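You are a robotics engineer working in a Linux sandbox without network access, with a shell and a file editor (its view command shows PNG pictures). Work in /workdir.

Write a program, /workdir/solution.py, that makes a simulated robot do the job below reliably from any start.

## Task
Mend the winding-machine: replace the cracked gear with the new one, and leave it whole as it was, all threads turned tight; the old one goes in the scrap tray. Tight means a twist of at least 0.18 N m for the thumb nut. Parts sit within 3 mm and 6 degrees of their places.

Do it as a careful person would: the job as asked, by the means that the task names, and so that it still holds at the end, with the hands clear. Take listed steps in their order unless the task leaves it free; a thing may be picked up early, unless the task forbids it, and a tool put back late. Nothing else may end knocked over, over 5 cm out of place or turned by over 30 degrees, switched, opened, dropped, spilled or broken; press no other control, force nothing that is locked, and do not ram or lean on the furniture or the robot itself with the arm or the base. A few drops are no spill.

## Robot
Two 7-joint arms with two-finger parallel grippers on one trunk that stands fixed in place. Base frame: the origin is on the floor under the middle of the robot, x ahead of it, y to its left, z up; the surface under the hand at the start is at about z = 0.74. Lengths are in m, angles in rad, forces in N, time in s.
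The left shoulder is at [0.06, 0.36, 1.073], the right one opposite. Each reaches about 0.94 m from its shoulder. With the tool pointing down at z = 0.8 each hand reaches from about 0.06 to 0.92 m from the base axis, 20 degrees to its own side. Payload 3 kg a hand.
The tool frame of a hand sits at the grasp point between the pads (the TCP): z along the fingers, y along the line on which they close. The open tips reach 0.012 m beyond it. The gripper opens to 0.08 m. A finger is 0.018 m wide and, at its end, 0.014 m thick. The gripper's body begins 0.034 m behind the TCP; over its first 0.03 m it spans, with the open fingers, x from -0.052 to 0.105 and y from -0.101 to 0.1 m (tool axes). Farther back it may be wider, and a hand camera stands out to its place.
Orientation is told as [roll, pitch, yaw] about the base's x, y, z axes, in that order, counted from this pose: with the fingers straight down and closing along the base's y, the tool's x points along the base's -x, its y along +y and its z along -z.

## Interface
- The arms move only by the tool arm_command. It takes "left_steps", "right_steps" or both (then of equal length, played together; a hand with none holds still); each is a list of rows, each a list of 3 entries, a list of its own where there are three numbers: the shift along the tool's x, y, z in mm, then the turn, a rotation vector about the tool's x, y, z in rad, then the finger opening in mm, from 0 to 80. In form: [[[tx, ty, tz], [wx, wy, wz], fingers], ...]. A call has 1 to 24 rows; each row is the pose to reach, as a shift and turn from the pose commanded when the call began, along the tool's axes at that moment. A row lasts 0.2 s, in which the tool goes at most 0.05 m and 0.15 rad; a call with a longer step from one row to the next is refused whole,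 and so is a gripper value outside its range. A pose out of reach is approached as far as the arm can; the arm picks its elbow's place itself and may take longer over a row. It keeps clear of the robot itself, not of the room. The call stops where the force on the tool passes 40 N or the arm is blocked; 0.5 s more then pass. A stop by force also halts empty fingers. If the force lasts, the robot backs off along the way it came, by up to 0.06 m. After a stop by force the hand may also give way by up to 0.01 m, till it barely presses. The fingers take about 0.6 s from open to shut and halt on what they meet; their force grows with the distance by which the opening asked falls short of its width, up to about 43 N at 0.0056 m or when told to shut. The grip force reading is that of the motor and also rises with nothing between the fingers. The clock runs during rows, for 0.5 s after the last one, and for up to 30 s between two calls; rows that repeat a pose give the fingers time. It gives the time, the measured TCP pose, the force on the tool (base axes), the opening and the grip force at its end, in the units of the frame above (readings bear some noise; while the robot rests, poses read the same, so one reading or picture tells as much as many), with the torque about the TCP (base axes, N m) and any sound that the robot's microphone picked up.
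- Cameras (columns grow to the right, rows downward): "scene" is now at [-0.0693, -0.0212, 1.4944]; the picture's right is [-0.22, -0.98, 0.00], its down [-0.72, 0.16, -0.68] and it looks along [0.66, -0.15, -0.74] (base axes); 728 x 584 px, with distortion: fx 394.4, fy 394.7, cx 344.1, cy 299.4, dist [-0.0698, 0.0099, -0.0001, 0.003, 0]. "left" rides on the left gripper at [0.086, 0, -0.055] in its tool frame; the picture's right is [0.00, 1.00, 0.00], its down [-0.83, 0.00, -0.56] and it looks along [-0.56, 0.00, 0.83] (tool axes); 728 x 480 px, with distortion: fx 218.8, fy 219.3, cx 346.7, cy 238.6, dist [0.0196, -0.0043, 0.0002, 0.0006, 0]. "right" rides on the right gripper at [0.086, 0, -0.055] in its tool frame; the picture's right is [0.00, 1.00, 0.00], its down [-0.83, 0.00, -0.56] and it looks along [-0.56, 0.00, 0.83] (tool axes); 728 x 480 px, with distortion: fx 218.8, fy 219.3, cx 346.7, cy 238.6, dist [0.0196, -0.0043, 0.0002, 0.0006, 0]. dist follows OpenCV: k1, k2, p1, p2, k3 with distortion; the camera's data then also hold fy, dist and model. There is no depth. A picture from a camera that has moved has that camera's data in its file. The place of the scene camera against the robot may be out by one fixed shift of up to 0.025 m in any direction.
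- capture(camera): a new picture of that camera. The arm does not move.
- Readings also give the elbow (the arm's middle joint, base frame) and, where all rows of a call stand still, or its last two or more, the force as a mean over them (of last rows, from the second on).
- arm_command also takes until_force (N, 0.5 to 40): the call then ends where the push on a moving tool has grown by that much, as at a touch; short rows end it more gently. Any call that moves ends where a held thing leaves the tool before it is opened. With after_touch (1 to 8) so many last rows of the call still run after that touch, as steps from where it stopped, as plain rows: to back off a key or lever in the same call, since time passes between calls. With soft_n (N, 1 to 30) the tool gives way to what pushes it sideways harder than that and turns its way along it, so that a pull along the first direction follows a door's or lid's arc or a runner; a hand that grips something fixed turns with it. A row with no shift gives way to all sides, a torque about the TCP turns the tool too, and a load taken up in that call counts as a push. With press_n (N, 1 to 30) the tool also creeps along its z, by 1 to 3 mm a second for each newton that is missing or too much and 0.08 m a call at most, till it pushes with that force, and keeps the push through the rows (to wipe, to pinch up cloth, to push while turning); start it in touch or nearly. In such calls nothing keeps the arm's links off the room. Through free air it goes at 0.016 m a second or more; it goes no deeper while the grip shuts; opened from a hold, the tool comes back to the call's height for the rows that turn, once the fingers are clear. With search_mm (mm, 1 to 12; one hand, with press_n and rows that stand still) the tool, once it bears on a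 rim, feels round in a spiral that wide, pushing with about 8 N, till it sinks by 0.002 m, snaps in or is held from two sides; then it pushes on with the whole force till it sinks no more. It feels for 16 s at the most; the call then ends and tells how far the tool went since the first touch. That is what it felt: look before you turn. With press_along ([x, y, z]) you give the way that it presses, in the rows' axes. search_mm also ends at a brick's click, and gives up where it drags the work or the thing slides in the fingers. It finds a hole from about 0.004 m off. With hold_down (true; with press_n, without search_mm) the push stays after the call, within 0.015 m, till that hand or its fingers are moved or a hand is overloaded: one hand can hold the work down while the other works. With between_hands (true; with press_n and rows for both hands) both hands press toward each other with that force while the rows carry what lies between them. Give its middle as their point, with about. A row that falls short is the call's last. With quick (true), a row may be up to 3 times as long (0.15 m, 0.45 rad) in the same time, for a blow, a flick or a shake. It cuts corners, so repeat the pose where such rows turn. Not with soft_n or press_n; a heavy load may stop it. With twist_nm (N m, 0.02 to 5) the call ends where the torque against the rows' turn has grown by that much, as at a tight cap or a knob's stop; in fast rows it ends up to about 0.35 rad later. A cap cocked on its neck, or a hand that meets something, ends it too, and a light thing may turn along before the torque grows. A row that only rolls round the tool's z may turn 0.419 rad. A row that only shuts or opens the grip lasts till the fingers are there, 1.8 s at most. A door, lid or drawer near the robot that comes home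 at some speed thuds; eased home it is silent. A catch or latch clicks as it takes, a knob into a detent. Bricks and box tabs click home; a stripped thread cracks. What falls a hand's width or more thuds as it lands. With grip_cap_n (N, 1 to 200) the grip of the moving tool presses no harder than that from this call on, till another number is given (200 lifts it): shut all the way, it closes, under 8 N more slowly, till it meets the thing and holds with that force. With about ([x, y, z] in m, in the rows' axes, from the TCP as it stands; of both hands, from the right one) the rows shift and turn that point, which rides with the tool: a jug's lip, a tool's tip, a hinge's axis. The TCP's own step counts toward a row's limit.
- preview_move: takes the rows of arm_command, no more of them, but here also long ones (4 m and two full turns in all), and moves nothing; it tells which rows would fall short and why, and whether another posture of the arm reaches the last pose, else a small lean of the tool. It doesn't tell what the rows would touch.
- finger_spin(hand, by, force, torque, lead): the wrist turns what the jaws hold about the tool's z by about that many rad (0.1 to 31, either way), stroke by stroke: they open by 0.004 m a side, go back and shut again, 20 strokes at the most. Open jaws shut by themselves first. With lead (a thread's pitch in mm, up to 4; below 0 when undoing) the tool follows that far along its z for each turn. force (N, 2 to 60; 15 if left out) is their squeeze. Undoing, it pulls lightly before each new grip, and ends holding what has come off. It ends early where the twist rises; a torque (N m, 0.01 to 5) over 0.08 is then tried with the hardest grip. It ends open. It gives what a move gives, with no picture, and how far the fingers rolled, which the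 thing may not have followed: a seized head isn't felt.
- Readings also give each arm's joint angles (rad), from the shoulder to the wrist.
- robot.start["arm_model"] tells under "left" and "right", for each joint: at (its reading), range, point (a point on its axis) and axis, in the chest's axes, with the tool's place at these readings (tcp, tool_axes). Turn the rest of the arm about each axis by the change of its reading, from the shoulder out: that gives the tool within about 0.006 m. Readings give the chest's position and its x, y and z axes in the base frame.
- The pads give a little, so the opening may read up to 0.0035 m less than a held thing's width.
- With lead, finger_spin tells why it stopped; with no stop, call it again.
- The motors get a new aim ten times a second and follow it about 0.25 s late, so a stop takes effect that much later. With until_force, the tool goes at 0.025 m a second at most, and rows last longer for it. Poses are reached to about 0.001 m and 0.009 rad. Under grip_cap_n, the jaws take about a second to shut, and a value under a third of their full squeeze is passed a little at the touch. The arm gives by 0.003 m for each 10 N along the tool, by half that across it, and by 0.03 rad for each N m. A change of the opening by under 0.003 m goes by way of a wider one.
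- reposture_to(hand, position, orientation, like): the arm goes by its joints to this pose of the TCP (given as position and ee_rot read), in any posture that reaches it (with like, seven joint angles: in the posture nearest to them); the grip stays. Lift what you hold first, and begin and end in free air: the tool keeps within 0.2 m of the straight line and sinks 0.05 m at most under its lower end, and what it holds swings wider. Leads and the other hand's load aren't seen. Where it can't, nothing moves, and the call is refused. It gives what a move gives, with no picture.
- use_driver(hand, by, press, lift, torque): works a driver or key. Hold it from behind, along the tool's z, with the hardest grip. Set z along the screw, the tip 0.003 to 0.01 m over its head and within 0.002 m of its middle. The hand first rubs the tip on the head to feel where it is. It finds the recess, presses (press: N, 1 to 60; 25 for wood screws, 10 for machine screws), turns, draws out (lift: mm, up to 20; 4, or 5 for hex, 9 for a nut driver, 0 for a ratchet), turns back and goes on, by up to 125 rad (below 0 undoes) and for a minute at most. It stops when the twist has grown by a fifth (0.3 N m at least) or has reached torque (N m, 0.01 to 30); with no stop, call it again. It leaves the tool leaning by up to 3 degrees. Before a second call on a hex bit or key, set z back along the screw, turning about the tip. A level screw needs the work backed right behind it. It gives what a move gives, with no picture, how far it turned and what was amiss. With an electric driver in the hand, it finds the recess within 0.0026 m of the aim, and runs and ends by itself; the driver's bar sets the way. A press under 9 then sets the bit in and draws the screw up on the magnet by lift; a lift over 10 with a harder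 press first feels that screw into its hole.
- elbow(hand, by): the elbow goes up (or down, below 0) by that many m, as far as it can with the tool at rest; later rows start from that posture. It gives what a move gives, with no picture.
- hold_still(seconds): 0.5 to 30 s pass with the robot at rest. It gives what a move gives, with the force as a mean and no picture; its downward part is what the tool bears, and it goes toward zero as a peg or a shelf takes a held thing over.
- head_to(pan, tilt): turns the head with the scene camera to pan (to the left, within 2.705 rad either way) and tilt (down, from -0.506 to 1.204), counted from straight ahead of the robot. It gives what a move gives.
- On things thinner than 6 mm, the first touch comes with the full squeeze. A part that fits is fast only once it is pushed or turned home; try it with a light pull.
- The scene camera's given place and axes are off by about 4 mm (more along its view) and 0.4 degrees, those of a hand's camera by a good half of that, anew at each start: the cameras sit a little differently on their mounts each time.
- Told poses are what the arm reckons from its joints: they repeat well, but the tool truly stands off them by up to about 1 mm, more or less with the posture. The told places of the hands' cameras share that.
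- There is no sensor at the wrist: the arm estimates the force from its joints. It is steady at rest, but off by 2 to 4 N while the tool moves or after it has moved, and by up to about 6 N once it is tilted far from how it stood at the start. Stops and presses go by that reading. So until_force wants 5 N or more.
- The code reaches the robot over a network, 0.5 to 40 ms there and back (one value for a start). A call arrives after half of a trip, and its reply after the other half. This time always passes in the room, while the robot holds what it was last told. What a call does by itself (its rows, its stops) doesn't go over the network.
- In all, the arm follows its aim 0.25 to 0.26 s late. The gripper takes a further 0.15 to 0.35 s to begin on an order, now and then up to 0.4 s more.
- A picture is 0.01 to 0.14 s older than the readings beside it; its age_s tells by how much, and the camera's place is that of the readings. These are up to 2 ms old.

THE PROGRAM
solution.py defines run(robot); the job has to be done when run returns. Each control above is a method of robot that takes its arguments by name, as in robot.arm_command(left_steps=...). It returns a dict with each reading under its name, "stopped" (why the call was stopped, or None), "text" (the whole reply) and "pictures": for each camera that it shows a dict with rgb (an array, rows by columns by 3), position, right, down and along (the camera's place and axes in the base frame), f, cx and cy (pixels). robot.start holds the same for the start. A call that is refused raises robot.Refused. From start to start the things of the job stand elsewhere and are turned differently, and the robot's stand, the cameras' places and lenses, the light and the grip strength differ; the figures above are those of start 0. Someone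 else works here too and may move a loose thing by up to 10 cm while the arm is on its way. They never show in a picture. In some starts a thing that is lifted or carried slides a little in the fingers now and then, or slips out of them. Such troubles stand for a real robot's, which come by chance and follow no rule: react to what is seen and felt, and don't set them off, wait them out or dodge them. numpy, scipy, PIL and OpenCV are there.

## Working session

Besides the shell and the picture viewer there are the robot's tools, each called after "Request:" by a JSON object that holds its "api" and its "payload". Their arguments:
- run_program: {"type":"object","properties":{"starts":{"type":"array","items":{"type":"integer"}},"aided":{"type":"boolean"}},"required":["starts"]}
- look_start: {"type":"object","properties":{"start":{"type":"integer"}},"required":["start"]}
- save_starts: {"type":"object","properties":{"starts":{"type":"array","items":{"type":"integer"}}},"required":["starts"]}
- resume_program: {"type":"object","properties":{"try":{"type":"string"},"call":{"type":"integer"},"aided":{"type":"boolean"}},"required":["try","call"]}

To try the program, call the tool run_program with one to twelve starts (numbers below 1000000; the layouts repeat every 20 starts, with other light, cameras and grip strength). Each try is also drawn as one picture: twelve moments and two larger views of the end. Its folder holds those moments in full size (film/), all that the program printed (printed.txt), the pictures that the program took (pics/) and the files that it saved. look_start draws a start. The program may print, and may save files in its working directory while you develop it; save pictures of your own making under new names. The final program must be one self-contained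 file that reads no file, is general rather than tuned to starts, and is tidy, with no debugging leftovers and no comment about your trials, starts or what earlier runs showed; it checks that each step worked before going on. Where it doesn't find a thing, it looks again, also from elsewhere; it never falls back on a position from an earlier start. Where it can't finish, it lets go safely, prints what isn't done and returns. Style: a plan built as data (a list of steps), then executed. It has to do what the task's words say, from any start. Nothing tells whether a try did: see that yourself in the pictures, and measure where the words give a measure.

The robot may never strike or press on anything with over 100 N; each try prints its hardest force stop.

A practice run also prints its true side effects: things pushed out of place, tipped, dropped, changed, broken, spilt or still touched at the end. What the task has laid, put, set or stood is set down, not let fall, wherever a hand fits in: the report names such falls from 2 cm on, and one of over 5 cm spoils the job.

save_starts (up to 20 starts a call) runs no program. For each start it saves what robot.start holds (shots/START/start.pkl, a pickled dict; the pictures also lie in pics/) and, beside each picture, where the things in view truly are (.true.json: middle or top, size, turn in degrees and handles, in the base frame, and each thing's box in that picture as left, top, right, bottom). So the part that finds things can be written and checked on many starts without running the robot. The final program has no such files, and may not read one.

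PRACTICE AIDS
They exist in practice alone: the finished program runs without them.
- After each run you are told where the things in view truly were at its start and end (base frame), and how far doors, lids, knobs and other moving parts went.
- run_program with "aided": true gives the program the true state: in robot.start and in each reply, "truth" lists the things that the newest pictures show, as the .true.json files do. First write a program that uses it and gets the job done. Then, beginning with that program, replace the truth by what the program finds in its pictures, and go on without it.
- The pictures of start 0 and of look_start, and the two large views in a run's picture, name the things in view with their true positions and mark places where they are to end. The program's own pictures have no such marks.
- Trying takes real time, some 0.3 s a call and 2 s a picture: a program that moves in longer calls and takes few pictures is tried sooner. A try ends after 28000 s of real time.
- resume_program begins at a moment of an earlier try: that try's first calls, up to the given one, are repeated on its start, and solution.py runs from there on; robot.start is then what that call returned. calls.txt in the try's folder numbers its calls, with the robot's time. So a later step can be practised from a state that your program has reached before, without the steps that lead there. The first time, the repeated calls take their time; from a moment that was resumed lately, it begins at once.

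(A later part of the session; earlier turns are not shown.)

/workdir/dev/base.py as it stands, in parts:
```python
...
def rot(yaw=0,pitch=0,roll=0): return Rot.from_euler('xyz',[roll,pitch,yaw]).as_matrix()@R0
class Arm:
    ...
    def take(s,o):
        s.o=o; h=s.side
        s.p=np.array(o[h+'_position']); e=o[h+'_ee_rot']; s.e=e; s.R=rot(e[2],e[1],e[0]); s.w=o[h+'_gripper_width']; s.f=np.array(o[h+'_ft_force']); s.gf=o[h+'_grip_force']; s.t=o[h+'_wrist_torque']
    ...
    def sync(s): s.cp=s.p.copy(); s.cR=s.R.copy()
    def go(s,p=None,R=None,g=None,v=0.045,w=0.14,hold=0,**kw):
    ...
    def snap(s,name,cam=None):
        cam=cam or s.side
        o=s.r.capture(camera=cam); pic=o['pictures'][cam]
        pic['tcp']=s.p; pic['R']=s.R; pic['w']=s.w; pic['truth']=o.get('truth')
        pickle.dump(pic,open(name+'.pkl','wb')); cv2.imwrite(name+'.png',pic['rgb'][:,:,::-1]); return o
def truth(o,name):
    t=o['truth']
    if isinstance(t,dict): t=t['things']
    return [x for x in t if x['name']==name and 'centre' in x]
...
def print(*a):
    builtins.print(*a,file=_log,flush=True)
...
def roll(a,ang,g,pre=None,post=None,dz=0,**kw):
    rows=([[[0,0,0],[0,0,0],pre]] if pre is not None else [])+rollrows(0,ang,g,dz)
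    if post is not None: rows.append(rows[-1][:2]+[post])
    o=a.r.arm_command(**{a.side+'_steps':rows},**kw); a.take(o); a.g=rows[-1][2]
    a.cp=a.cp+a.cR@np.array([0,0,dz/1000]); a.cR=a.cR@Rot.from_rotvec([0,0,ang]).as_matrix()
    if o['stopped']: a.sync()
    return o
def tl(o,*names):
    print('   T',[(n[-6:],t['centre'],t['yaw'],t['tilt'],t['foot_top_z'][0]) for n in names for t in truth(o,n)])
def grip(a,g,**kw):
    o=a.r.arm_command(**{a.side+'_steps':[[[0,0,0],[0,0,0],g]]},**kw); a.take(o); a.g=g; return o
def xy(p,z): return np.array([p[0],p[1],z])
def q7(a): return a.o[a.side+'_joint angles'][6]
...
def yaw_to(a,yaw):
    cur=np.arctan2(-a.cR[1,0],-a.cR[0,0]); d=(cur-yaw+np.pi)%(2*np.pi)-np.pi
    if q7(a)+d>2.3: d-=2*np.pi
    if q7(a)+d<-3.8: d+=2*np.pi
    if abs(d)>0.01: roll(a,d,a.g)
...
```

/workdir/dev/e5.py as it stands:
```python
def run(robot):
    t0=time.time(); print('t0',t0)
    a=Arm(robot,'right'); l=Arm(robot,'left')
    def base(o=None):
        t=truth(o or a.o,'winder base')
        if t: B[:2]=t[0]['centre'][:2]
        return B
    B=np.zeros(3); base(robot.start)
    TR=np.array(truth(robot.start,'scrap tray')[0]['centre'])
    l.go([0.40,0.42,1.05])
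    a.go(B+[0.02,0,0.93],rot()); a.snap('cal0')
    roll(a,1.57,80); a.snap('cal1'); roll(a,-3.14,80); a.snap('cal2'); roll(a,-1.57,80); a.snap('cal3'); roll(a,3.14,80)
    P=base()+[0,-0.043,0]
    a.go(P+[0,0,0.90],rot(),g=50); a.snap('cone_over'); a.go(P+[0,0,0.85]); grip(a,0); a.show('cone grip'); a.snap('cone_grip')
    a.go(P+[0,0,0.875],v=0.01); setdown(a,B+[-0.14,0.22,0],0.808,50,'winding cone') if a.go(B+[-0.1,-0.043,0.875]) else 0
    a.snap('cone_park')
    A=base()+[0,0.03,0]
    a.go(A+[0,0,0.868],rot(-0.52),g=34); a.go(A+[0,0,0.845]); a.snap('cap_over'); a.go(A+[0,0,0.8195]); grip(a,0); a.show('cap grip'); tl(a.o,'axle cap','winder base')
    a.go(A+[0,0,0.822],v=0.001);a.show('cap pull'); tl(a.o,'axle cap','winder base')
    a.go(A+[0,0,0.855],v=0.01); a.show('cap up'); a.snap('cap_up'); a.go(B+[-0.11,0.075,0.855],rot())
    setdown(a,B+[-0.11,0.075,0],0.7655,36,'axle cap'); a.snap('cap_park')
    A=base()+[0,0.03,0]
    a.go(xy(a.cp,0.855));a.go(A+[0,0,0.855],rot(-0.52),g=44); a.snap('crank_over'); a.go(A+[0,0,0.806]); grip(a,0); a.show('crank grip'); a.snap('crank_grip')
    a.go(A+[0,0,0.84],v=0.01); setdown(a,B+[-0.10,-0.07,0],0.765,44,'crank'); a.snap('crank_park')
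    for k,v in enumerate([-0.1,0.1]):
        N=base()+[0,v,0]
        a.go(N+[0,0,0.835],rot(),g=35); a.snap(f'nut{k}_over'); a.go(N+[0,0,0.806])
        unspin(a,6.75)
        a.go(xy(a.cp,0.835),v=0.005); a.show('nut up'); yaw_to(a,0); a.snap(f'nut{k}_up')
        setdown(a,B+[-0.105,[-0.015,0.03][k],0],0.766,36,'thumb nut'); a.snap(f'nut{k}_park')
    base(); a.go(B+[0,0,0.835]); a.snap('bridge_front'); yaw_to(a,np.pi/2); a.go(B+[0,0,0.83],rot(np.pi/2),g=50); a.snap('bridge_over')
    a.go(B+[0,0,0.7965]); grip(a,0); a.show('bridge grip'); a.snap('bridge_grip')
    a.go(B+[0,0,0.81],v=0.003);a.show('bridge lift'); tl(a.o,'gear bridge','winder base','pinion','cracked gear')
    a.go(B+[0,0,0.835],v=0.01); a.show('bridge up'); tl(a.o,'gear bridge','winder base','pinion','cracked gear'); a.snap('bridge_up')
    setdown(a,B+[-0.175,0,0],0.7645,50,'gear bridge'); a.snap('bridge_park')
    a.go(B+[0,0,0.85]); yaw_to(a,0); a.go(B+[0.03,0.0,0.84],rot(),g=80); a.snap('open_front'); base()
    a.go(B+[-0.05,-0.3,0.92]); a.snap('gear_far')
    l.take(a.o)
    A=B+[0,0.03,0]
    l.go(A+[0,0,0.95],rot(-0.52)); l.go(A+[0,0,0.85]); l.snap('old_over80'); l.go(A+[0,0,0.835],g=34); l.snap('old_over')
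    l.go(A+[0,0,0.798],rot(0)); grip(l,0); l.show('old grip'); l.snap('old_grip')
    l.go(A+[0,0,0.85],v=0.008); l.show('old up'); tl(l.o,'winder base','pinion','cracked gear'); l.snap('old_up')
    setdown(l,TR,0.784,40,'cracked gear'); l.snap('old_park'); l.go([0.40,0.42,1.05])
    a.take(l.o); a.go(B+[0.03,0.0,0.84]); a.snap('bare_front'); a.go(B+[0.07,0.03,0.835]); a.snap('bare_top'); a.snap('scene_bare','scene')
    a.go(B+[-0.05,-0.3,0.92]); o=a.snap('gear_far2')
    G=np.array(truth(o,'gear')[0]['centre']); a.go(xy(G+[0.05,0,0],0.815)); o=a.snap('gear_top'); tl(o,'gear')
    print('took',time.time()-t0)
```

View /workdir/v/c.png

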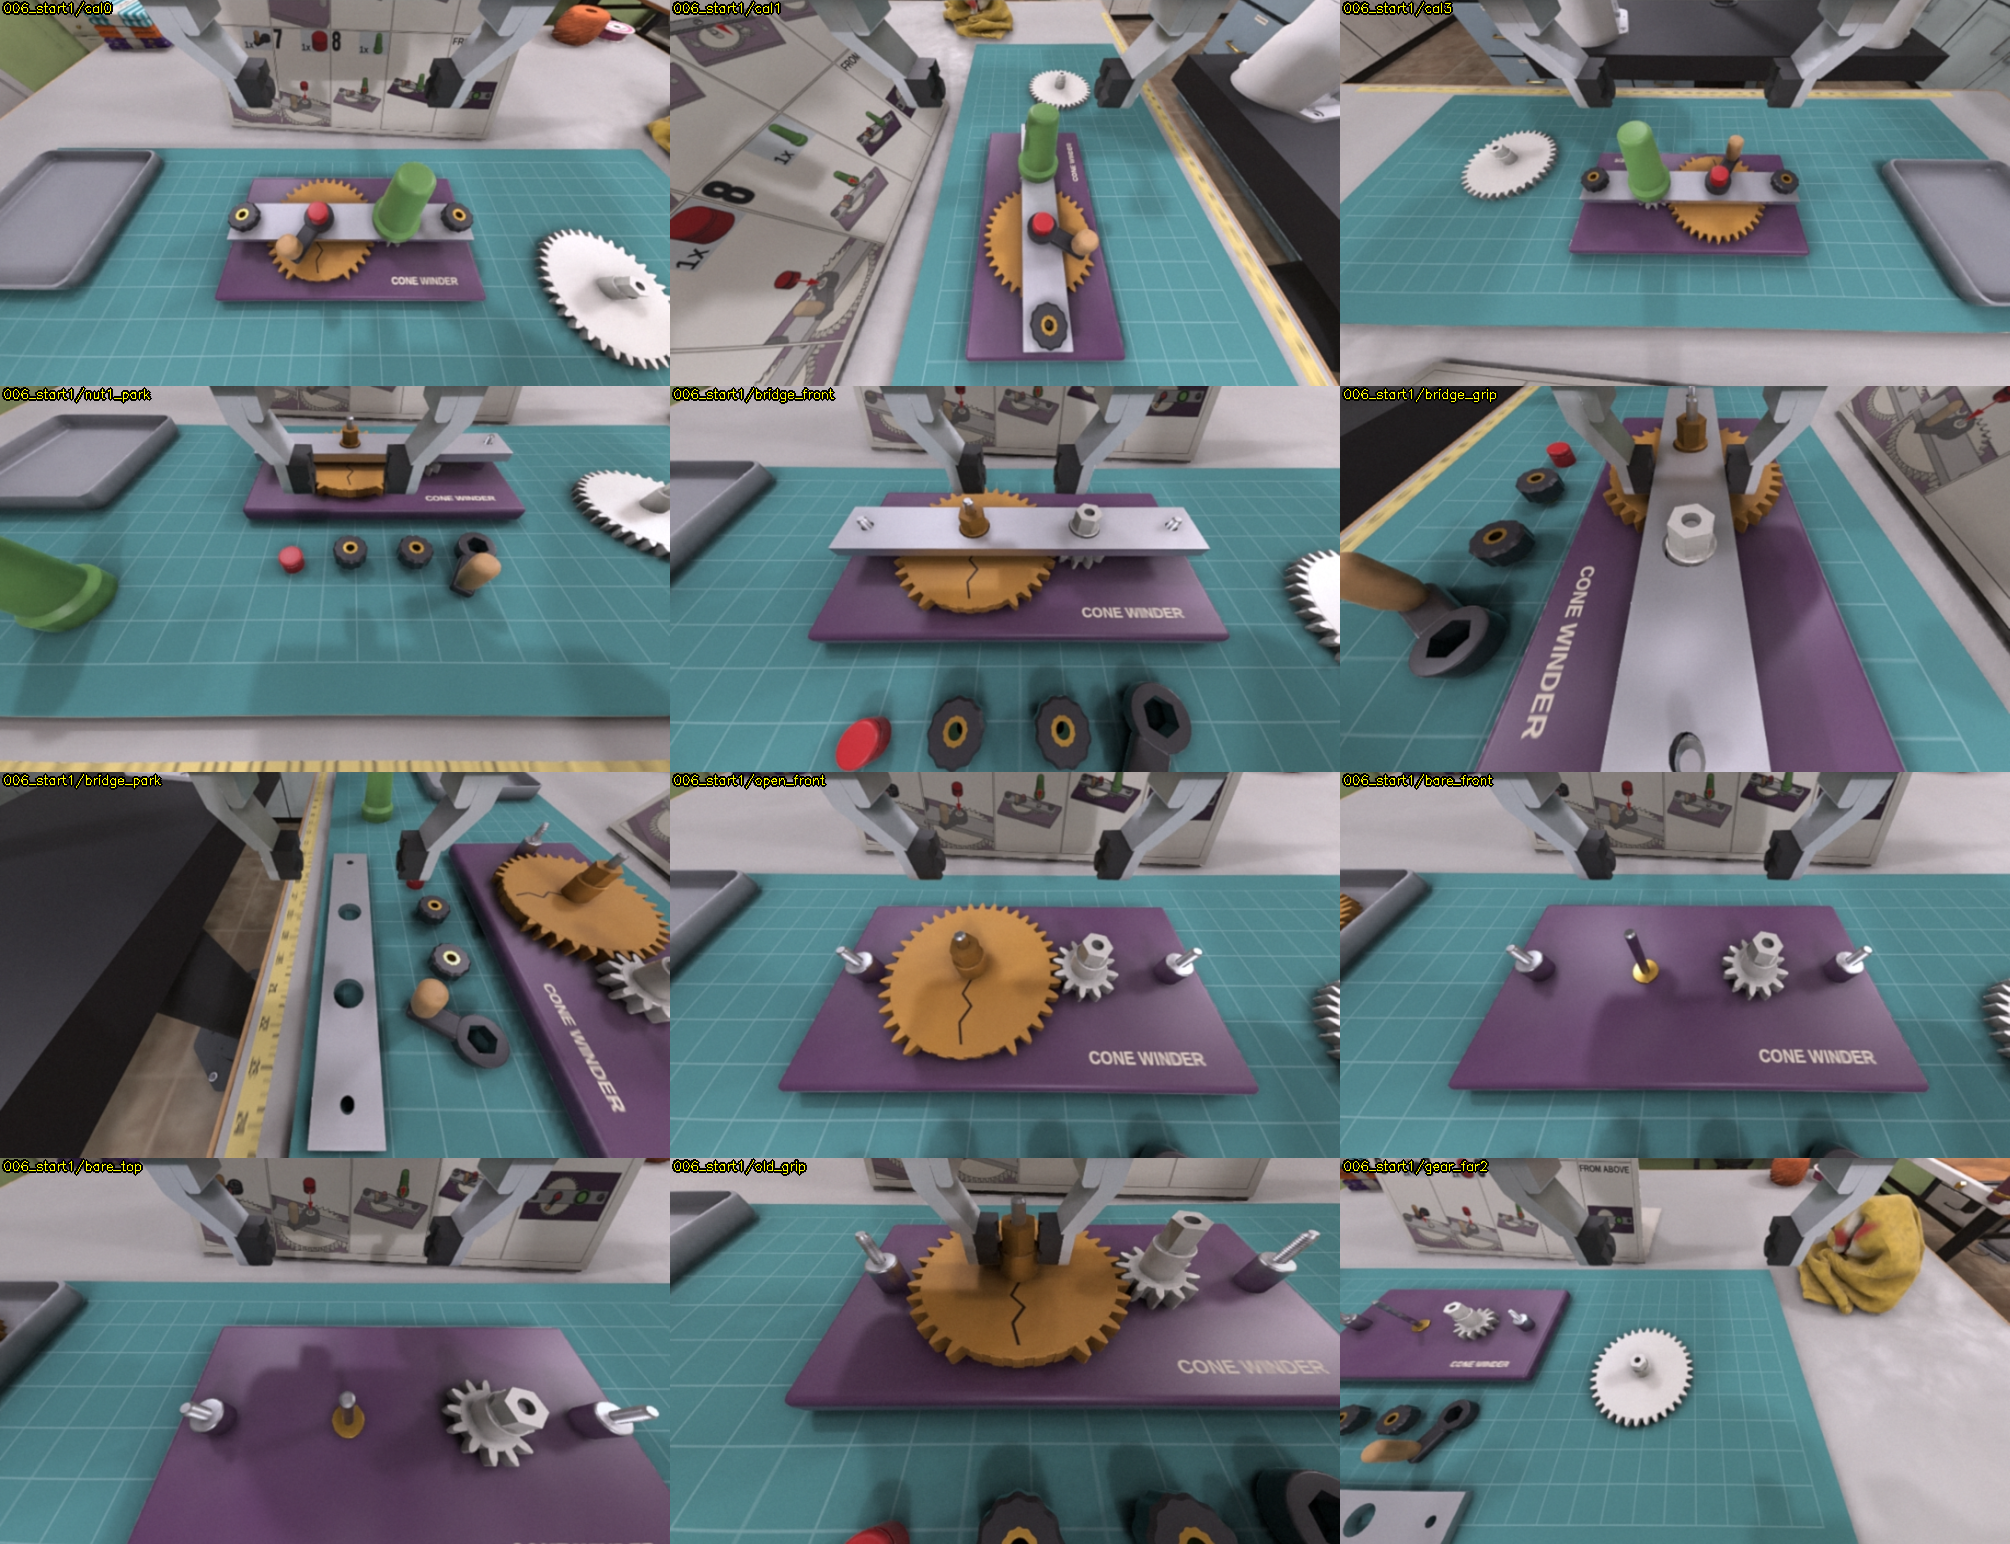

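```bash
cd /workdir && cat >> dev/base.py <<'EOF'
def brief(a,tag):
    extra=[l[:60] if l.startswith('stopped in') else l for l in a.o['text'].split('\n') if not l.startswith(('left','right','chest','head','time_s'))]
    print(tag,'t',a.o['time_s'],a.p,'yaw',a.e[2],'f',a.f,'tz',a.t[2],'w',a.w,extra)
def probe(a,T,z0,zh,offs,name,yaws=()):
    R=a.cR.copy()
    for off,dy in [(o,0) for o in offs]+[((0,0),y) for y in yaws]:
        Q=xy(T,0)+[off[0]/1000,off[1]/1000,0]; Rq=Rot.from_rotvec([0,0,np.radians(dy)]).as_matrix()@R
        a.go(xy(Q,z0),Rq); a.go(xy(Q,zh-0.003),Rq,v=0.002,until_force=8); brief(a,f'{name} off {off} {dy} above home {1000*(a.p[2]-zh):.1f}'); tl(a.o,name,'winder base')
        a.go(xy(a.cp,z0),v=0.01)
    a.go(xy(T,z0),R)
def search(a,T,z0,zh,off,name,press=10):
    R=a.cR.copy()
    Q=xy(T,0)+[off[0]/1000,off[1]/1000,0]; a.go(xy(Q,z0),R)
    a.go(hold=3,press_n=press,search_mm=4); brief(a,f'{name} search {off} above home {1000*(a.p[2]-zh):.1f}'); tl(a.o,name,'winder base')
def pick(a,K,z,yaw,g,name,up=0.85):
    a.go(xy(K,max(a.cp[2],0.85)),rot(yaw),g=g); a.go(xy(K,z+0.04)); a.snap(name+'_pre'); a.go(xy(K,z)); grip(a,0); brief(a,name+' grip'); a.go(xy(K,up),v=0.02)
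EOF
cat > dev/e6.py <<'EOF'
def run(robot):
    a=Arm(robot,'right')
    B=np.array([0.5342,-0.0997,0])
    A=B+[0,0.03,0]
    pick(a,[0.481,-0.346],0.778,np.radians(21),34,'gear')
    a.go(xy(A,0.85),rot(0)); a.snap('gear_hover'); tl(a.o,'gear')
    probe(a,A,0.843,0.796,[(2,0),(1.2,0),(0,0.7)],'gear',yaws=[5,2.5])
    search(a,A,0.842,0.796,(1.5,1.5),'gear'); tl(a.o,'pinion')
    grip(a,34); a.go(xy(A,0.85),rot(0)); a.snap('gear_done'); tl(a.o,'gear','winder base')
    pick(a,[0.3583,-0.1001],0.7645,np.pi/2,50,'bridge')
    a.go(xy(B,0.85)); a.go(xy(B,0.832)); a.snap('bridge_hover'); tl(a.o,'gear bridge')
    probe(a,B,0.821,0.7965,[(2,0),(1.2,0),(0,1.2)],'gear bridge')
    search(a,B,0.82,0.7965,(1.5,1.5),'gear bridge')
    grip(a,50); a.go(xy(B,0.85)); a.snap('bridge_done'); tl(a.o,'gear bridge','winder base')
    pick(a,[0.430,-0.12],0.7655,0,35,'nut')
    N=B+[0,-0.1,0]
    a.go(xy(N,0.85)); a.go(xy(N,0.825)); a.snap('nut_hover')
    probe(a,N,0.82,0.812,[(3,0),(2,0),(1.2,0),(0,1.2)],'thumb nut')
    a.go(xy(N,0.809),v=0.002,until_force=8); brief(a,'nut on'); tl(a.o,'thumb nut')
    a.cp[:2]=N[:2]
    roll(a,1.93-q7(a),0); brief(a,'first'); tl(a.o,'thumb nut')
    for i in range(10):
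        roll(a,-5.0,35,pre=35)
        o=roll(a,5.0,0,pre=0,dz=0.8,twist_nm=0.15); brief(a,'tighten'); print('   ',q7(a),[(t['centre'],t['yaw'],t['tilt']) for t in truth(o,'thumb nut') if t['centre'][2]>0.78],[(t['centre'],t['yaw']) for t in truth(o,'winder base')])
        if o['stopped']: print(o['stopped']); break
    a.snap('nut_done')
EOF
cat dev/base.py dev/e6.py > solution.py
```

```text
(no output)
```

Request:
{"api": "resume_program", "payload": {"try": "006_start1", "call": 160, "aided": true}}

```text
start 1: the program ran to its end; ended at 407 s after 95 calls; force stops 1, the hardest at 40 N; side effects: cone winder nut is still touched; picture: runs/007_start1/film.png
truly, at the start (base frame, m): pinion middle [0.535, -0.143, 0.786], turned -75.0 degrees; gear middle [0.481, -0.346, 0.768], turned -9.0 degrees; gear bridge middle [0.535, -0.1, 0.787], turned -90.0 degrees; crank middle [0.521, -0.062, 0.813], turned 150.0 degrees; winding cone middle [0.535, -0.143, 0.834], turned -75.0 degrees; axle cap middle [0.535, -0.07, 0.811], turned -90.0 degrees; thumb nut middle [0.535, 0.0, 0.799], turned -90.0 degrees; thumb nut middle [0.535, -0.2, 0.799], turned -90.0 degrees; cracked gear middle [0.538, -0.07, 0.786], turned -90.0 degrees; scrap tray top [0.56, 0.235, 0.755], turned -90.0 degrees; scrap tray middle [0.56, 0.235, 0.761], turned -90.0 degrees; winder base middle [0.535, -0.1, 0.782], turned -90.0 degrees; project board middle [0.495, -0.1, 0.745], turned -90.0 degrees; winder leaflet middle [0.795, -0.115, 0.873], turned -94.0 degrees
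truly, at the end (base frame, m): pinion middle [0.534, -0.142, 0.786], turned -70.0 degrees; gear middle [0.534, -0.069, 0.786], turned -23.0 degrees; gear bridge middle [0.534, -0.099, 0.787], turned -90.0 degrees; crank middle [0.421, -0.162, 0.771], turned 150.0 degrees; winding cone middle [0.395, 0.12, 0.792], turned -75.0 degrees; axle cap middle [0.425, -0.024, 0.757], turned -60.0 degrees; thumb nut middle [0.43, -0.07, 0.759], turned 63.0 degrees; thumb nut middle [0.534, -0.2, 0.799], turned 40.0 degrees; cracked gear middle [0.563, 0.236, 0.772], turned -90.0 degrees; scrap tray top [0.56, 0.235, 0.755], turned -90.0 degrees; winder base middle [0.534, -0.1, 0.782], turned -90.0 degrees; project board middle [0.495, -0.1, 0.745], turned -90.0 degrees; winder leaflet middle [0.795, -0.115, 0.873], turned -94.0 degrees; scrap tray middle [0.56, 0.235, 0.761], turned -90.0 degrees
```

```bash
cd /workdir && R=$(ls -d runs/* | tail -1); sed 's/stopped in row/row/; s/(right hand): the force on the tool.*/F/' $R/log.txt | cut -c1-330
```

```text
gear grip t 251.2 [ 0.4811 -0.3459  0.7786] yaw 0.366 f [-0.1  0.3  0.1] tz -0.17 w 0.0177 []
   T [('gear', [0.534, -0.069, 0.841], -29.0, 0, 0.823)]
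gear off (2, 0) 0 above home 28.7 t 258.1 [ 0.5356 -0.0697  0.8247] yaw 0.003 f [-2.3  0.  -1.4] tz -0.05 w 0.0171 ['row 12 F
   T [('gear', [0.535, -0.069, 0.815], -24.0, 4, 0.792), ('r base', [0.534, -0.1, 0.782], -90.0, 0, 0.751)]
gear off (1.2, 0) 0 above home 29.3 t 263.3 [ 0.5357 -0.0697  0.8253] yaw -0.005 f [ 1.2 -0.4 -3.1] tz -0.09 w 0.0171 ['row 11 F
   T [('gear', [0.535, -0.069, 0.815], -24.0, 4, 0.792), ('r base', [0.534, -0.1, 0.782], -90.0, 0, 0.751)]
gear off (0, 0.7) 0 above home 43.1 t 266.6 [ 0.5355 -0.0693  0.8391] yaw 0.002 f [ 0.8  0.2 -1.2] tz -0.2 w 0.0171 ['row 6 F
   T [('gear', [0.535, -0.069, 0.829], -24.0, 4, 0.807), ('r base', [0.534, -0.1, 0.782], -90.0, 0, 0.751)]
gear off (0, 0) 5 above home 45.0 t 269.4 [ 0.5337 -0.0687  0.841 ] yaw 0.084 f [0.5 0.6 0.6] tz -0.08 w 0.0171 ['row 4 F
   T [('gear', [0.533, -0.068, 0.831], -19.0, 4, 0.808), ('r base', [0.534, -0.1, 0.782], -90.0, 0, 0.751)]
gear off (0, 0) 2.5 above home 0.6 t 277.1 [ 0.5345 -0.0696  0.7966] yaw 0.049 f [ 0.9 -1.8  6.1] tz -0.08 w 0.0171 []
   T [('gear', [0.534, -0.069, 0.787], -20.0, 1, 0.767), ('r base', [0.534, -0.1, 0.782], -90.0, 0, 0.751)]
gear search (1.5, 1.5) above home 0.5 t 285.3 [ 0.5347 -0.0701  0.7965] yaw 0.002 f [-0.3  0.5  2.6] tz -0.02 w 0.0171 ['the right tool went since the first touch: [-0.0009, -0.001, -0.0428]', 'row 4 (right hand): it sank and bears again, or i']
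   T [('gear', [0.535, -0.07, 0.787], -23.0, 1, 0.768), ('r base', [0.534, -0.1, 0.782], -90.0, 0, 0.751)]
   T [('pinion', [0.534, -0.143, 0.786], -70.0, 0, 0.769)]
   T [('gear', [0.534, -0.07, 0.786], -23.0, 0, 0.769), ('r base', [0.534, -0.1, 0.782], -90.0, 0, 0.751)]
bridge grip t 293.6 [ 0.3583 -0.1003  0.7643] yaw 1.569 f [-0.6 -0.3 -0.6] tz 0.03 w 0.0357 []
   T [('bridge', [0.534, -0.098, 0.823], -90.0, 0, 0.819)]
gear bridge off (2, 0) 0 above home 12.9 t 300.3 [ 0.5355 -0.0992  0.8094] yaw 1.569 f [-0.1  0.2 -0.6] tz 0.1 w 0.0357 ['row 8 F
   T [('bridge', [0.535, -0.099, 0.8], -90.0, 0, 0.796), ('r base', [0.534, -0.1, 0.782], -90.0, 0, 0.751)]
gear bridge off (1.2, 0) 0 above home -0.4 t 305.6 [ 0.5353 -0.1001  0.7961] yaw 1.569 f [ 0.2  0.4 -0.1] tz -0.14 w 0.0357 ['row 14 F
   T [('bridge', [0.535, -0.1, 0.787], -90.0, 0, 0.783), ('r base', [0.534, -0.1, 0.782], -90.0, 0, 0.751)]
gear bridge off (0, 1.2) 0 above home 13.6 t 309.6 [ 0.5347 -0.0991  0.8101] yaw 1.577 f [-0.2 -0.3 -1.1] tz -0.07 w 0.0357 ['row 8 F
   T [('bridge', [0.534, -0.099, 0.801], -90.0, 0, 0.797), ('r base', [0.534, -0.1, 0.782], -90.0, 0, 0.751)]
gear bridge search (1.5, 1.5) above home -0.7 t 316.3 [ 0.5352 -0.0993  0.7958] yaw 1.569 f [-0.9 -0.1  2.3] tz -0.05 w 0.0357 ['the right tool went since the first touch: [-0.001, -0.0019, -0.021]', 'row 4 (right hand): it sank and bears again, or i']
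   T [('bridge', [0.535, -0.099, 0.787], -90.0, 0, 0.783), ('r base', [0.534, -0.1, 0.782], -90.0, 0, 0.751)]
   T [('bridge', [0.535, -0.099, 0.787], -90.0, 0, 0.783), ('r base', [0.534, -0.1, 0.782], -90.0, 0, 0.751)]
nut grip t 324.1 [ 0.4305 -0.12    0.765 ] yaw 0.0 f [-0.5  1.   0.8] tz -0.04 w 0.0246 []
thumb nut off (3, 0) 0 above home -1.4 t 330.4 [ 0.5368 -0.2     0.8106] yaw 0.0 f [-0.1  0.2  0.2] tz -0.07 w 0.0246 ['row 6 F
   T [('mb nut', [0.43, -0.07, 0.759], 63.0, 0, 0.751), ('mb nut', [0.536, -0.2, 0.805], 46.0, 0, 0.797), ('r base', [0.535, -0.1, 0.782], -90.0, 0, 0.751)]
thumb nut off (2, 0) 0 above home -1.5 t 333.9 [ 0.5369 -0.1997  0.8105] yaw 0.0 f [-0.5  0.5  0.2] tz -0.24 w 0.0246 ['row 6 F
   T [('mb nut', [0.43, -0.07, 0.759], 63.0, 0, 0.751), ('mb nut', [0.535, -0.199, 0.805], 46.0, 0, 0.797), ('r base', [0.535, -0.099, 0.782], -90.0, 0, 0.751)]
thumb nut off (1.2, 0) 0 above home -1.4 t 337.2 [ 0.5356 -0.1997  0.8106] yaw 0.0 f [-1.8 -1.8  5.4] tz 0.0 w 0.0246 []
   T [('mb nut', [0.43, -0.07, 0.759], 63.0, 0, 0.751), ('mb nut', [0.534, -0.199, 0.805], 46.0, 0, 0.797), ('r base', [0.534, -0.099, 0.782], -90.0, 0, 0.751)]
thumb nut off (0, 1.2) 0 above home 0.3 t 340.5 [ 0.5346 -0.1994  0.8123] yaw 0.0 f [0.3 1.1 0.8] tz 0.05 w 0.0246 ['stops so far: 1, the hardest at 40 N', 'row 6 F
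   T [('mb nut', [0.43, -0.07, 0.759], 63.0, 0, 0.751), ('mb nut', [0.533, -0.199, 0.807], 45.0, 0, 0.798), ('r base', [0.534, -0.099, 0.782], -90.0, 0, 0.751)]
nut on t 343.8 [ 0.5344 -0.1993  0.8109] yaw 0.0 f [0.4 0.9 0.5] tz 0.01 w 0.0246 ['stops so far: 1, the hardest at 40 N', 'row 6 F
   T [('mb nut', [0.43, -0.07, 0.759], 63.0, 0, 0.751), ('mb nut', [0.533, -0.199, 0.805], 45.0, 0, 0.797)]
first t 345.1 [ 0.5332 -0.201   0.8103] yaw -1.471 f [-3.  -2.   0.4] tz -0.06 w 0.0246 ['stops so far: 1, the hardest at 40 N']
   T [('mb nut', [0.43, -0.07, 0.759], 63.0, 0, 0.751), ('mb nut', [0.533, -0.199, 0.805], -39.0, 0, 0.797)]
tighten t 353.3 [ 0.5332 -0.1982  0.8105] yaw -1.473 f [-3.4  2.8  2.5] tz 0.09 w 0.0252 ['stops so far: 1, the hardest at 40 N']
    1.737 [([0.533, -0.199, 0.804], 34.0, 0)] [([0.534, -0.099, 0.782], -90.0)]
tighten t 361.7 [ 0.5334 -0.1989  0.8095] yaw -1.47 f [-4.   3.2 -0.6] tz -0.15 w 0.0246 ['stops so far: 1, the hardest at 40 N']
    1.717 [([0.533, -0.199, 0.803], 109.0, 0)] [([0.534, -0.099, 0.782], -90.0)]
tighten t 369.9 [ 0.5335 -0.1996  0.8081] yaw -1.478 f [-3.6  1.3 -0.6] tz -0.06 w 0.0252 ['stops so far: 1, the hardest at 40 N']
    1.702 [([0.533, -0.2, 0.803], -179.0, 0)] [([0.534, -0.1, 0.782], -90.0)]
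tighten t 377.4 [ 0.5335 -0.1998  0.8076] yaw -1.468 f [-0.5  0.4  0.3] tz -0.07 w 0.0249 ['stops so far: 1, the hardest at 40 N']
    1.712 [([0.534, -0.2, 0.802], -105.0, 0)] [([0.534, -0.1, 0.782], -90.0)]
tighten t 384.8 [ 0.5337 -0.1995  0.807 ] yaw -1.473 f [-3.4  0.6  0.9] tz -0.01 w 0.0249 ['stops so far: 1, the hardest at 40 N']
    1.717 [([0.534, -0.2, 0.801], -32.0, 0)] [([0.534, -0.1, 0.782], -90.0)]
tighten t 393.0 [ 0.5337 -0.1997  0.8065] yaw -1.471 f [-1.7  0.1  1.9] tz 0.02 w 0.0249 ['stops so far: 1, the hardest at 40 N']
    1.696 [([0.534, -0.2, 0.8], 42.0, 0)] [([0.534, -0.1, 0.782], -90.0)]
tighten t 400.6 [ 0.5336 -0.1993  0.8054] yaw -1.473 f [-0.2  0.9  0. ] tz -0.01 w 0.0246 ['stops so far: 1, the hardest at 40 N']
    1.71 [([0.534, -0.2, 0.799], 114.0, 0)] [([0.534, -0.1, 0.782], -90.0)]
tighten t 406.7 [ 0.5338 -0.2001  0.8052] yaw 2.063 f [0.3 1.7 0.2] tz -0.1 w 0.0246 ['stops so far: 1, the hardest at 40 N', 'row 6 (right hand): the torque grew by the amount']
    -1.367 [([0.534, -0.2, 0.799], 40.0, 0)] [([0.534, -0.1, 0.782], -90.0)]
row 6 (right hand): the torque grew by the amount asked; the commanded pose is now the measured one
```

```bash
cd /workdir && tail -1 runs/007_start1/calls.txt; cat > dev/e7.py <<'EOF'
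def nut(a,tag):
    o=a.o; print(tag,o['time_s'],'yaw %.1f'%np.degrees(a.e[2]),'tz',a.t[2],'w',a.w,[(t['yaw']) for t in truth(o,'thumb nut') if t['centre'][2]>0.78],[(t['centre'][:2],t['yaw']) for t in truth(o,'winder base')],[l[:150] for l in o['text'].split('\n') if not l.startswith(('left','right','chest','head','time_s','stops'))])
def run(robot):
    a=Arm(robot,'right'); a.g=0
    B=np.array([0.5342,-0.0997,0])
    A=B+[0,0.03,0]; N=B+[0,-0.1,0]
    for i in range(6):
        a.go(R=a.cR@Rot.from_rotvec([0,0,0.02]).as_matrix(),hold=2); nut(a,'step')
        if abs(a.t[2])>0.7: break
    for i in range(7):
        a.go(R=a.cR@Rot.from_rotvec([0,0,-0.04]).as_matrix(),hold=2); nut(a,'back')
    roll(a,-0.7,0); nut(a,'loose')
    o=robot.finger_spin(hand='right',by=2.5,lead=1.0,force=20,torque=0.3); a.take(o); a.sync(); nut(a,'spin'); a.g=35
    grip(a,0)
    for i in range(3):
        a.go(R=a.cR@Rot.from_rotvec([0,0,0.02]).as_matrix(),hold=2); nut(a,'step')
    roll(a,-0.7,0); nut(a,'loose')
    a.go(R=a.cR@Rot.from_rotvec([0,0,1.2]).as_matrix(),w=0.05,twist_nm=0.3); nut(a,'slow')
    a.go(R=a.cR@Rot.from_rotvec([0,0,0.4]).as_matrix(),w=0.02,twist_nm=0.3); nut(a,'slow')
    a.go(R=a.cR@Rot.from_rotvec([0,0,0.4]).as_matrix(),w=0.02,twist_nm=0.3); nut(a,'slow')
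    grip(a,35); a.go(xy(N,0.85)); yaw_to(a,0)
    pick(a,[0.4349,-0.1703],0.7645,-0.52,44,'crank')
    a.go(xy(A,0.85),rot(-0.52+np.radians(7))); a.go(xy(A,0.835)); a.snap('crank_hover'); tl(a.o,'crank','gear')
    probe(a,A,0.824,0.8065,[(0,0)],'crank',yaws=[4,8])
    search(a,A,0.824,0.8065,(1.5,1.5),'crank'); tl(a.o,'gear')
    a.go(xy(A,0.8075),rot(-0.52),w=0.05); tl(a.o,'crank','gear','pinion')
    grip(a,44); a.go(xy(A,0.85)); a.snap('crank_done'); tl(a.o,'crank','gear','pinion')
    pick(a,[0.4252,-0.0245],0.7655,0,34,'cap',up=0.855)
    a.go(xy(A,0.855),rot(0)); a.go(xy(A,0.84)); a.snap('cap_hover')
    search(a,A,0.831,0.8195,(1.5,1.5),'axle cap',press=15)
    a.go(hold=8,press_n=25); brief(a,'press'); tl(a.o,'axle cap')
    a.go(xy(A,0.8205),hold=2); brief(a,'relax'); tl(a.o,'axle cap')
    grip(a,34); a.go(xy(A,0.86)); a.snap('cap_done'); tl(a.o,'axle cap','crank','winder base')
    a.go(xy(A,0.89))
    pick(a,[0.3955,0.1203],0.808,0,50,'cone',up=0.90)
    P=B+[0,-0.0426,0]
    a.go(xy(P,0.90)); a.go(xy(P,0.875)); a.snap('cone_hover')
    probe(a,P,0.866,0.85,[(0,0),(1.3,0)],'winding cone',yaws=[5,10]); tl(a.o,'pinion')
    search(a,P,0.866,0.85,(1.5,1.5),'winding cone')
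    grip(a,50); a.go(xy(P,0.92)); a.snap('cone_done'); tl(a.o,'winding cone','pinion','crank')
EOF
cat dev/base.py dev/e7.py > solution.py
```

```text
255 406.7 s capture
```

Request:
{"api": "resume_program", "payload": {"try": "007_start1", "call": 255, "aided": true}}

```text
start 1: the program ran to its end; ended at 538 s after 95 calls; force stops 1, the hardest at 40 N; side effects: none; picture: runs/008_start1/film.png
truly, at the start (base frame, m): pinion middle [0.535, -0.143, 0.786], turned -75.0 degrees; gear middle [0.481, -0.346, 0.768], turned -9.0 degrees; gear bridge middle [0.535, -0.1, 0.787], turned -90.0 degrees; crank middle [0.521, -0.062, 0.813], turned 150.0 degrees; winding cone middle [0.535, -0.143, 0.834], turned -75.0 degrees; axle cap middle [0.535, -0.07, 0.811], turned -90.0 degrees; thumb nut middle [0.535, 0.0, 0.799], turned -90.0 degrees; thumb nut middle [0.535, -0.2, 0.799], turned -90.0 degrees; cracked gear middle [0.538, -0.07, 0.786], turned -90.0 degrees; scrap tray top [0.56, 0.235, 0.755], turned -90.0 degrees; scrap tray middle [0.56, 0.235, 0.761], turned -90.0 degrees; winder base middle [0.535, -0.1, 0.782], turned -90.0 degrees; project board middle [0.495, -0.1, 0.745], turned -90.0 degrees; winder leaflet middle [0.795, -0.115, 0.873], turned -94.0 degrees
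truly, at the end (base frame, m): pinion middle [0.533, -0.142, 0.786], turned -42.0 degrees; gear middle [0.534, -0.069, 0.786], turned -32.0 degrees; gear bridge middle [0.534, -0.099, 0.787], turned -90.0 degrees; crank middle [0.52, -0.061, 0.813], turned 147.0 degrees; winding cone middle [0.534, -0.14, 0.844], turned -76.0 degrees; axle cap middle [0.534, -0.07, 0.811], turned -64.0 degrees; thumb nut middle [0.43, -0.07, 0.759], turned 63.0 degrees; thumb nut middle [0.533, -0.2, 0.799], turned 23.0 degrees; cracked gear middle [0.563, 0.236, 0.772], turned -90.0 degrees; scrap tray top [0.56, 0.235, 0.755], turned -90.0 degrees; winder base middle [0.534, -0.1, 0.782], turned -90.0 degrees; project board middle [0.495, -0.1, 0.745], turned -90.0 degrees; winder leaflet middle [0.795, -0.115, 0.873], turned -94.0 degrees; scrap tray middle [0.56, 0.235, 0.761], turned -90.0 degrees
```

```bash
cd /workdir && R=$(ls -d runs/* | tail -1); sed "s/stopped in row/row/; s/(right hand): the force on the tool.*/F/; s/'stops so far: 1, the hardest at 40 N',\?//; s/('r base', \[0.534, -0.1, 0.782\], -90.0, 0, 0.751)//; s/the commanded pose is now the measured one//" $R/log.txt | cut -c1-330
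```

```text
step 407.8 yaw 117.3 tz 0.11 w 0.0246 [40.0] [([0.534, -0.1], -90.0)] []
step 408.9 yaw 116.4 tz 0.02 w 0.0246 [39.0] [([0.534, -0.1], -90.0)] []
step 410.1 yaw 115.3 tz 0.14 w 0.0246 [39.0] [([0.534, -0.1], -90.0)] []
step 411.2 yaw 113.9 tz 0.05 w 0.0246 [37.0] [([0.534, -0.1], -90.0)] []
step 412.3 yaw 113.0 tz -0.01 w 0.0246 [37.0] [([0.534, -0.1], -90.0)] []
step 413.4 yaw 111.7 tz 0.07 w 0.0246 [36.0] [([0.534, -0.1], -90.0)] []
back 414.5 yaw 113.6 tz -0.14 w 0.0246 [38.0] [([0.534, -0.1], -90.0)] []
back 415.7 yaw 116.0 tz -0.21 w 0.0246 [40.0] [([0.534, -0.1], -90.0)] []
back 416.8 yaw 118.4 tz -0.12 w 0.0246 [42.0] [([0.534, -0.1], -90.0)] []
back 417.9 yaw 120.8 tz -0.19 w 0.0246 [45.0] [([0.534, -0.1], -90.0)] []
back 419.0 yaw 123.0 tz -0.2 w 0.0246 [47.0] [([0.534, -0.1], -90.0)] []
back 420.1 yaw 125.2 tz -0.22 w 0.0246 [49.0] [([0.534, -0.1], -90.0)] []
back 421.2 yaw 127.4 tz -0.19 w 0.0246 [51.0] [([0.534, -0.1], -90.0)] []
loose 422.2 yaw 167.9 tz -0.03 w 0.0246 [92.0] [([0.534, -0.1], -90.0)] []
spin 430.5 yaw 24.5 tz -0.05 w 0.0394 [26.0] [([0.534, -0.1], -90.0)] ['fingers rolled: 2.496', 'strokes: 2']
step 432.7 yaw 23.8 tz 0.18 w 0.0252 [26.0] [([0.534, -0.1], -90.0)] []
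step 433.9 yaw 22.5 tz 0.22 w 0.0252 [25.0] [([0.534, -0.1], -90.0)] []
step 435.0 yaw 21.3 tz -0.03 w 0.0252 [25.0] [([0.534, -0.1], -90.0)] []
loose 435.9 yaw 61.2 tz 0.03 w 0.0252 [65.0] [([0.534, -0.1], -90.0)] []
slow 441.7 yaw 9.1 tz -0.29 w 0.0246 [25.0] [([0.534, -0.1], -90.0)] ['row 19 (right hand): the torque grew by the amount asked; ']
slow 442.7 yaw 8.3 tz -0.01 w 0.0246 [24.0] [([0.534, -0.1], -90.0)] ['row 3 (right hand): the torque grew by the amount asked; ']
slow 443.7 yaw 7.8 tz -0.33 w 0.0246 [23.0] [([0.534, -0.1], -90.0)] ['row 3 (right hand): the torque grew by the amount asked; ']
crank grip t 452.6 [ 0.4353 -0.1716  0.7649] yaw -0.512 f [0.4 0.7 0.7] tz -0.01 w 0.0275 []
   T [('crank', [0.518, -0.062, 0.842], 154.0, 2, 0.821), ('gear', [0.534, -0.07, 0.786], -23.0, 0, 0.769)]
crank off (0, 0) 0 above home -0.1 t 460.3 [ 0.5344 -0.0706  0.8064] yaw -0.393 f [-0.2 -0.1  1.4] tz -0.18 w 0.0275 [ 'row 11 F
   T [('crank', [0.519, -0.063, 0.813], 154.0, 2, 0.792), ]
crank off (0, 0) 4 above home 10.0 t 463.9 [ 0.5339 -0.0691  0.8165] yaw -0.328 f [-0.5  0.3  0.9] tz -0.06 w 0.0275 [ 'row 7 F
   T [('crank', [0.518, -0.062, 0.823], 158.0, 2, 0.802), ]
crank off (0, 0) 8 above home 10.2 t 467.3 [ 0.5337 -0.0694  0.8167] yaw -0.262 f [-0.8  0.4 -1.3] tz -0.03 w 0.0275 [ 'row 7 F
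   T [('crank', [0.518, -0.064, 0.823], 162.0, 2, 0.802), ]
crank search (1.5, 1.5) above home -0.6 t 472.7 [ 0.5352 -0.0698  0.8059] yaw -0.389 f [-0.2  0.3  0.7] tz 0.04 w 0.0275 ['the right tool went since the first touch: [-0.0005, -0.001, -0.0102]',  'row 4 (right hand): it sank and bears again, or i']
   T [('crank', [0.52, -0.062, 0.813], 154.0, 1, 0.793), ]
   T [('gear', [0.534, -0.069, 0.786], -26.0, 0, 0.769)]
   T [('crank', [0.52, -0.061, 0.815], 147.0, 1, 0.794), ('gear', [0.534, -0.069, 0.787], -33.0, 0, 0.769), ('pinion', [0.533, -0.142, 0.786], -43.0, 0, 0.769)]
   T [('crank', [0.52, -0.061, 0.812], 147.0, 5, 0.79), ('gear', [0.534, -0.069, 0.786], -33.0, 0, 0.769), ('pinion', [0.533, -0.142, 0.786], -43.0, 0, 0.769)]
cap grip t 479.6 [ 0.4253 -0.0245  0.7655] yaw 0.001 f [0.1 0.9 1. ] tz -0.08 w 0.0168 []
axle cap search (1.5, 1.5) above home -1.2 t 487.5 [ 0.5341 -0.07    0.8183] yaw 0.003 f [-0.8  1.9  0.2] tz 0.11 w 0.0168 ['the right tool went since the first touch: [-0.002, -0.0018, -0.008]', 'heard: snap',  'row 4 (right hand): it sank and bears again, or i']
   T [('le cap', [0.534, -0.07, 0.811], -61.0, 0, 0.805), ]
press t 489.9 [ 0.5343 -0.0702  0.8178] yaw 0.003 f [-9.7 -4.7 25.8] tz 0.15 w 0.0165 []
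   T [('le cap', [0.534, -0.07, 0.811], -63.0, 0, 0.805)]
relax t 491.0 [ 0.5344 -0.0702  0.8178] yaw 0.003 f [-7.3 -3.  19.1] tz 0.14 w 0.0165 []
   T [('le cap', [0.534, -0.07, 0.811], -63.0, 0, 0.805)]
   T [('le cap', [0.534, -0.07, 0.811], -64.0, 0, 0.805), ('crank', [0.52, -0.061, 0.813], 147.0, 2, 0.791), ]
cone grip t 499.0 [0.3952 0.1206 0.7985] yaw -0.001 f [-0.6  0.8  4.5] tz -0.1 w 0.031 []
winding cone off (0, 0) 0 above home 1.5 t 505.5 [ 0.5342 -0.1426  0.8515] yaw -0.001 f [-1.2 -0.3  0.9] tz -0.14 w 0.031 [ 'row 5 F
   T [('g cone', [0.535, -0.142, 0.845], -75.0, 0, 0.804), ]
winding cone off (1.3, 0) 0 above home 1.7 t 509.8 [ 0.5359 -0.1417  0.8517] yaw -0.001 f [-0.5 -1.2  0.9] tz -0.02 w 0.031 [ 'row 10 F
   T [('g cone', [0.536, -0.142, 0.845], -75.0, 0, 0.804), ]
winding cone off (0, 0) 5 above home 1.4 t 514.0 [ 0.5342 -0.1422  0.8514] yaw 0.087 f [0.2 0.  0.7] tz -0.14 w 0.031 [ 'row 10 F
   T [('g cone', [0.535, -0.142, 0.845], -70.0, 0, 0.804), ]
winding cone off (0, 0) 10 above home 1.5 t 518.4 [ 0.5342 -0.1423  0.8515] yaw 0.175 f [0.  0.9 1.1] tz 0.01 w 0.0313 [ 'row 10 F
   T [('g cone', [0.535, -0.142, 0.845], -65.0, 0, 0.804), ]
   T [('pinion', [0.533, -0.142, 0.786], -43.0, 0, 0.769)]
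winding cone search (1.5, 1.5) above home 0.8 t 536.3 [ 0.533  -0.1405  0.8508] yaw -0.002 f [ 0.6 -0.4  1.5] tz -0.01 w 0.0313 ['the right tool went since the first touch: [-0.0029, 0.0005, -0.0009]',  'row 4 (right hand): it sank and bears again, or i']
   T [('g cone', [0.534, -0.14, 0.844], -76.0, 2, 0.802), ]
   T [('g cone', [0.534, -0.14, 0.844], -76.0, 2, 0.802), ('pinion', [0.533, -0.142, 0.786], -42.0, 0, 0.769), ('crank', [0.52, -0.061, 0.813], 147.0, 3, 0.791)]
```

```bash
cd /workdir && cat >> dev/base.py <<'EOF'
import json
_tr=open('trace.jsonl','w')
_take=Arm.take
def _t(s,o):
    _take(s,o); _tr.write(json.dumps({k:v for k,v in o.items() if k not in('pictures','arm_model','text')},default=str)+'\n'); _tr.flush()
Arm.take=_t
EOF
python3 - <<'EOF'
s=open('dev/e5.py').read()
s=s.replace("    l.take(a.o)\n","    l.take(a.o)\n    if B[1]<-0.17: l=a\n")
s=s.replace("l.go([0.40,0.42,1.05])\n    a.take","l.go([0.40,0.42,1.05] if l is not a else B+[0,0,0.9])\n    a.take")
s=s.replace("[-0.015,0.03][k]","[-0.04,0.02][k]").replace("[-0.10,-0.07,0]","[-0.10,-0.11,0]").replace("0.11,0.075","0.11,0.08")
s=s.replace("    print('took'","""    G=np.array(truth(o,'gear')[0]['centre']); gy=np.radians((truth(o,'gear')[0]['yaw']+90+30)%60-30)
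    pick(a,G,0.7875,gy,34,'gear',up=0.86); a.go(xy(A,0.86),rot(0)); a.snap('gear_hover'); tl(a.o,'gear')
    search(a,A,0.851,0.8055,(0,0),'gear'); tl(a.o,'pinion'); grip(a,34); a.go(xy(A,0.85),rot(0)); a.snap('gear_done')
    pick(a,B+[-0.175,0,0],0.7645,np.pi/2,50,'bridge'); a.go(xy(B,0.85)); a.go(xy(B,0.832)); a.snap('bridge_hover')
    search(a,B,0.82,0.7965,(0,0),'gear bridge'); grip(a,50); a.go(xy(B,0.85)); a.snap('bridge_done'); yaw_to(a,0); a.go(xy(B+[0.06,0,0],0.835)); a.snap('hubs_top')
    print('took'""")
open('dev/e8.py','w').write(s)
EOF
cat dev/base.py dev/e8.py > solution.py
```

```text
(no output)
```

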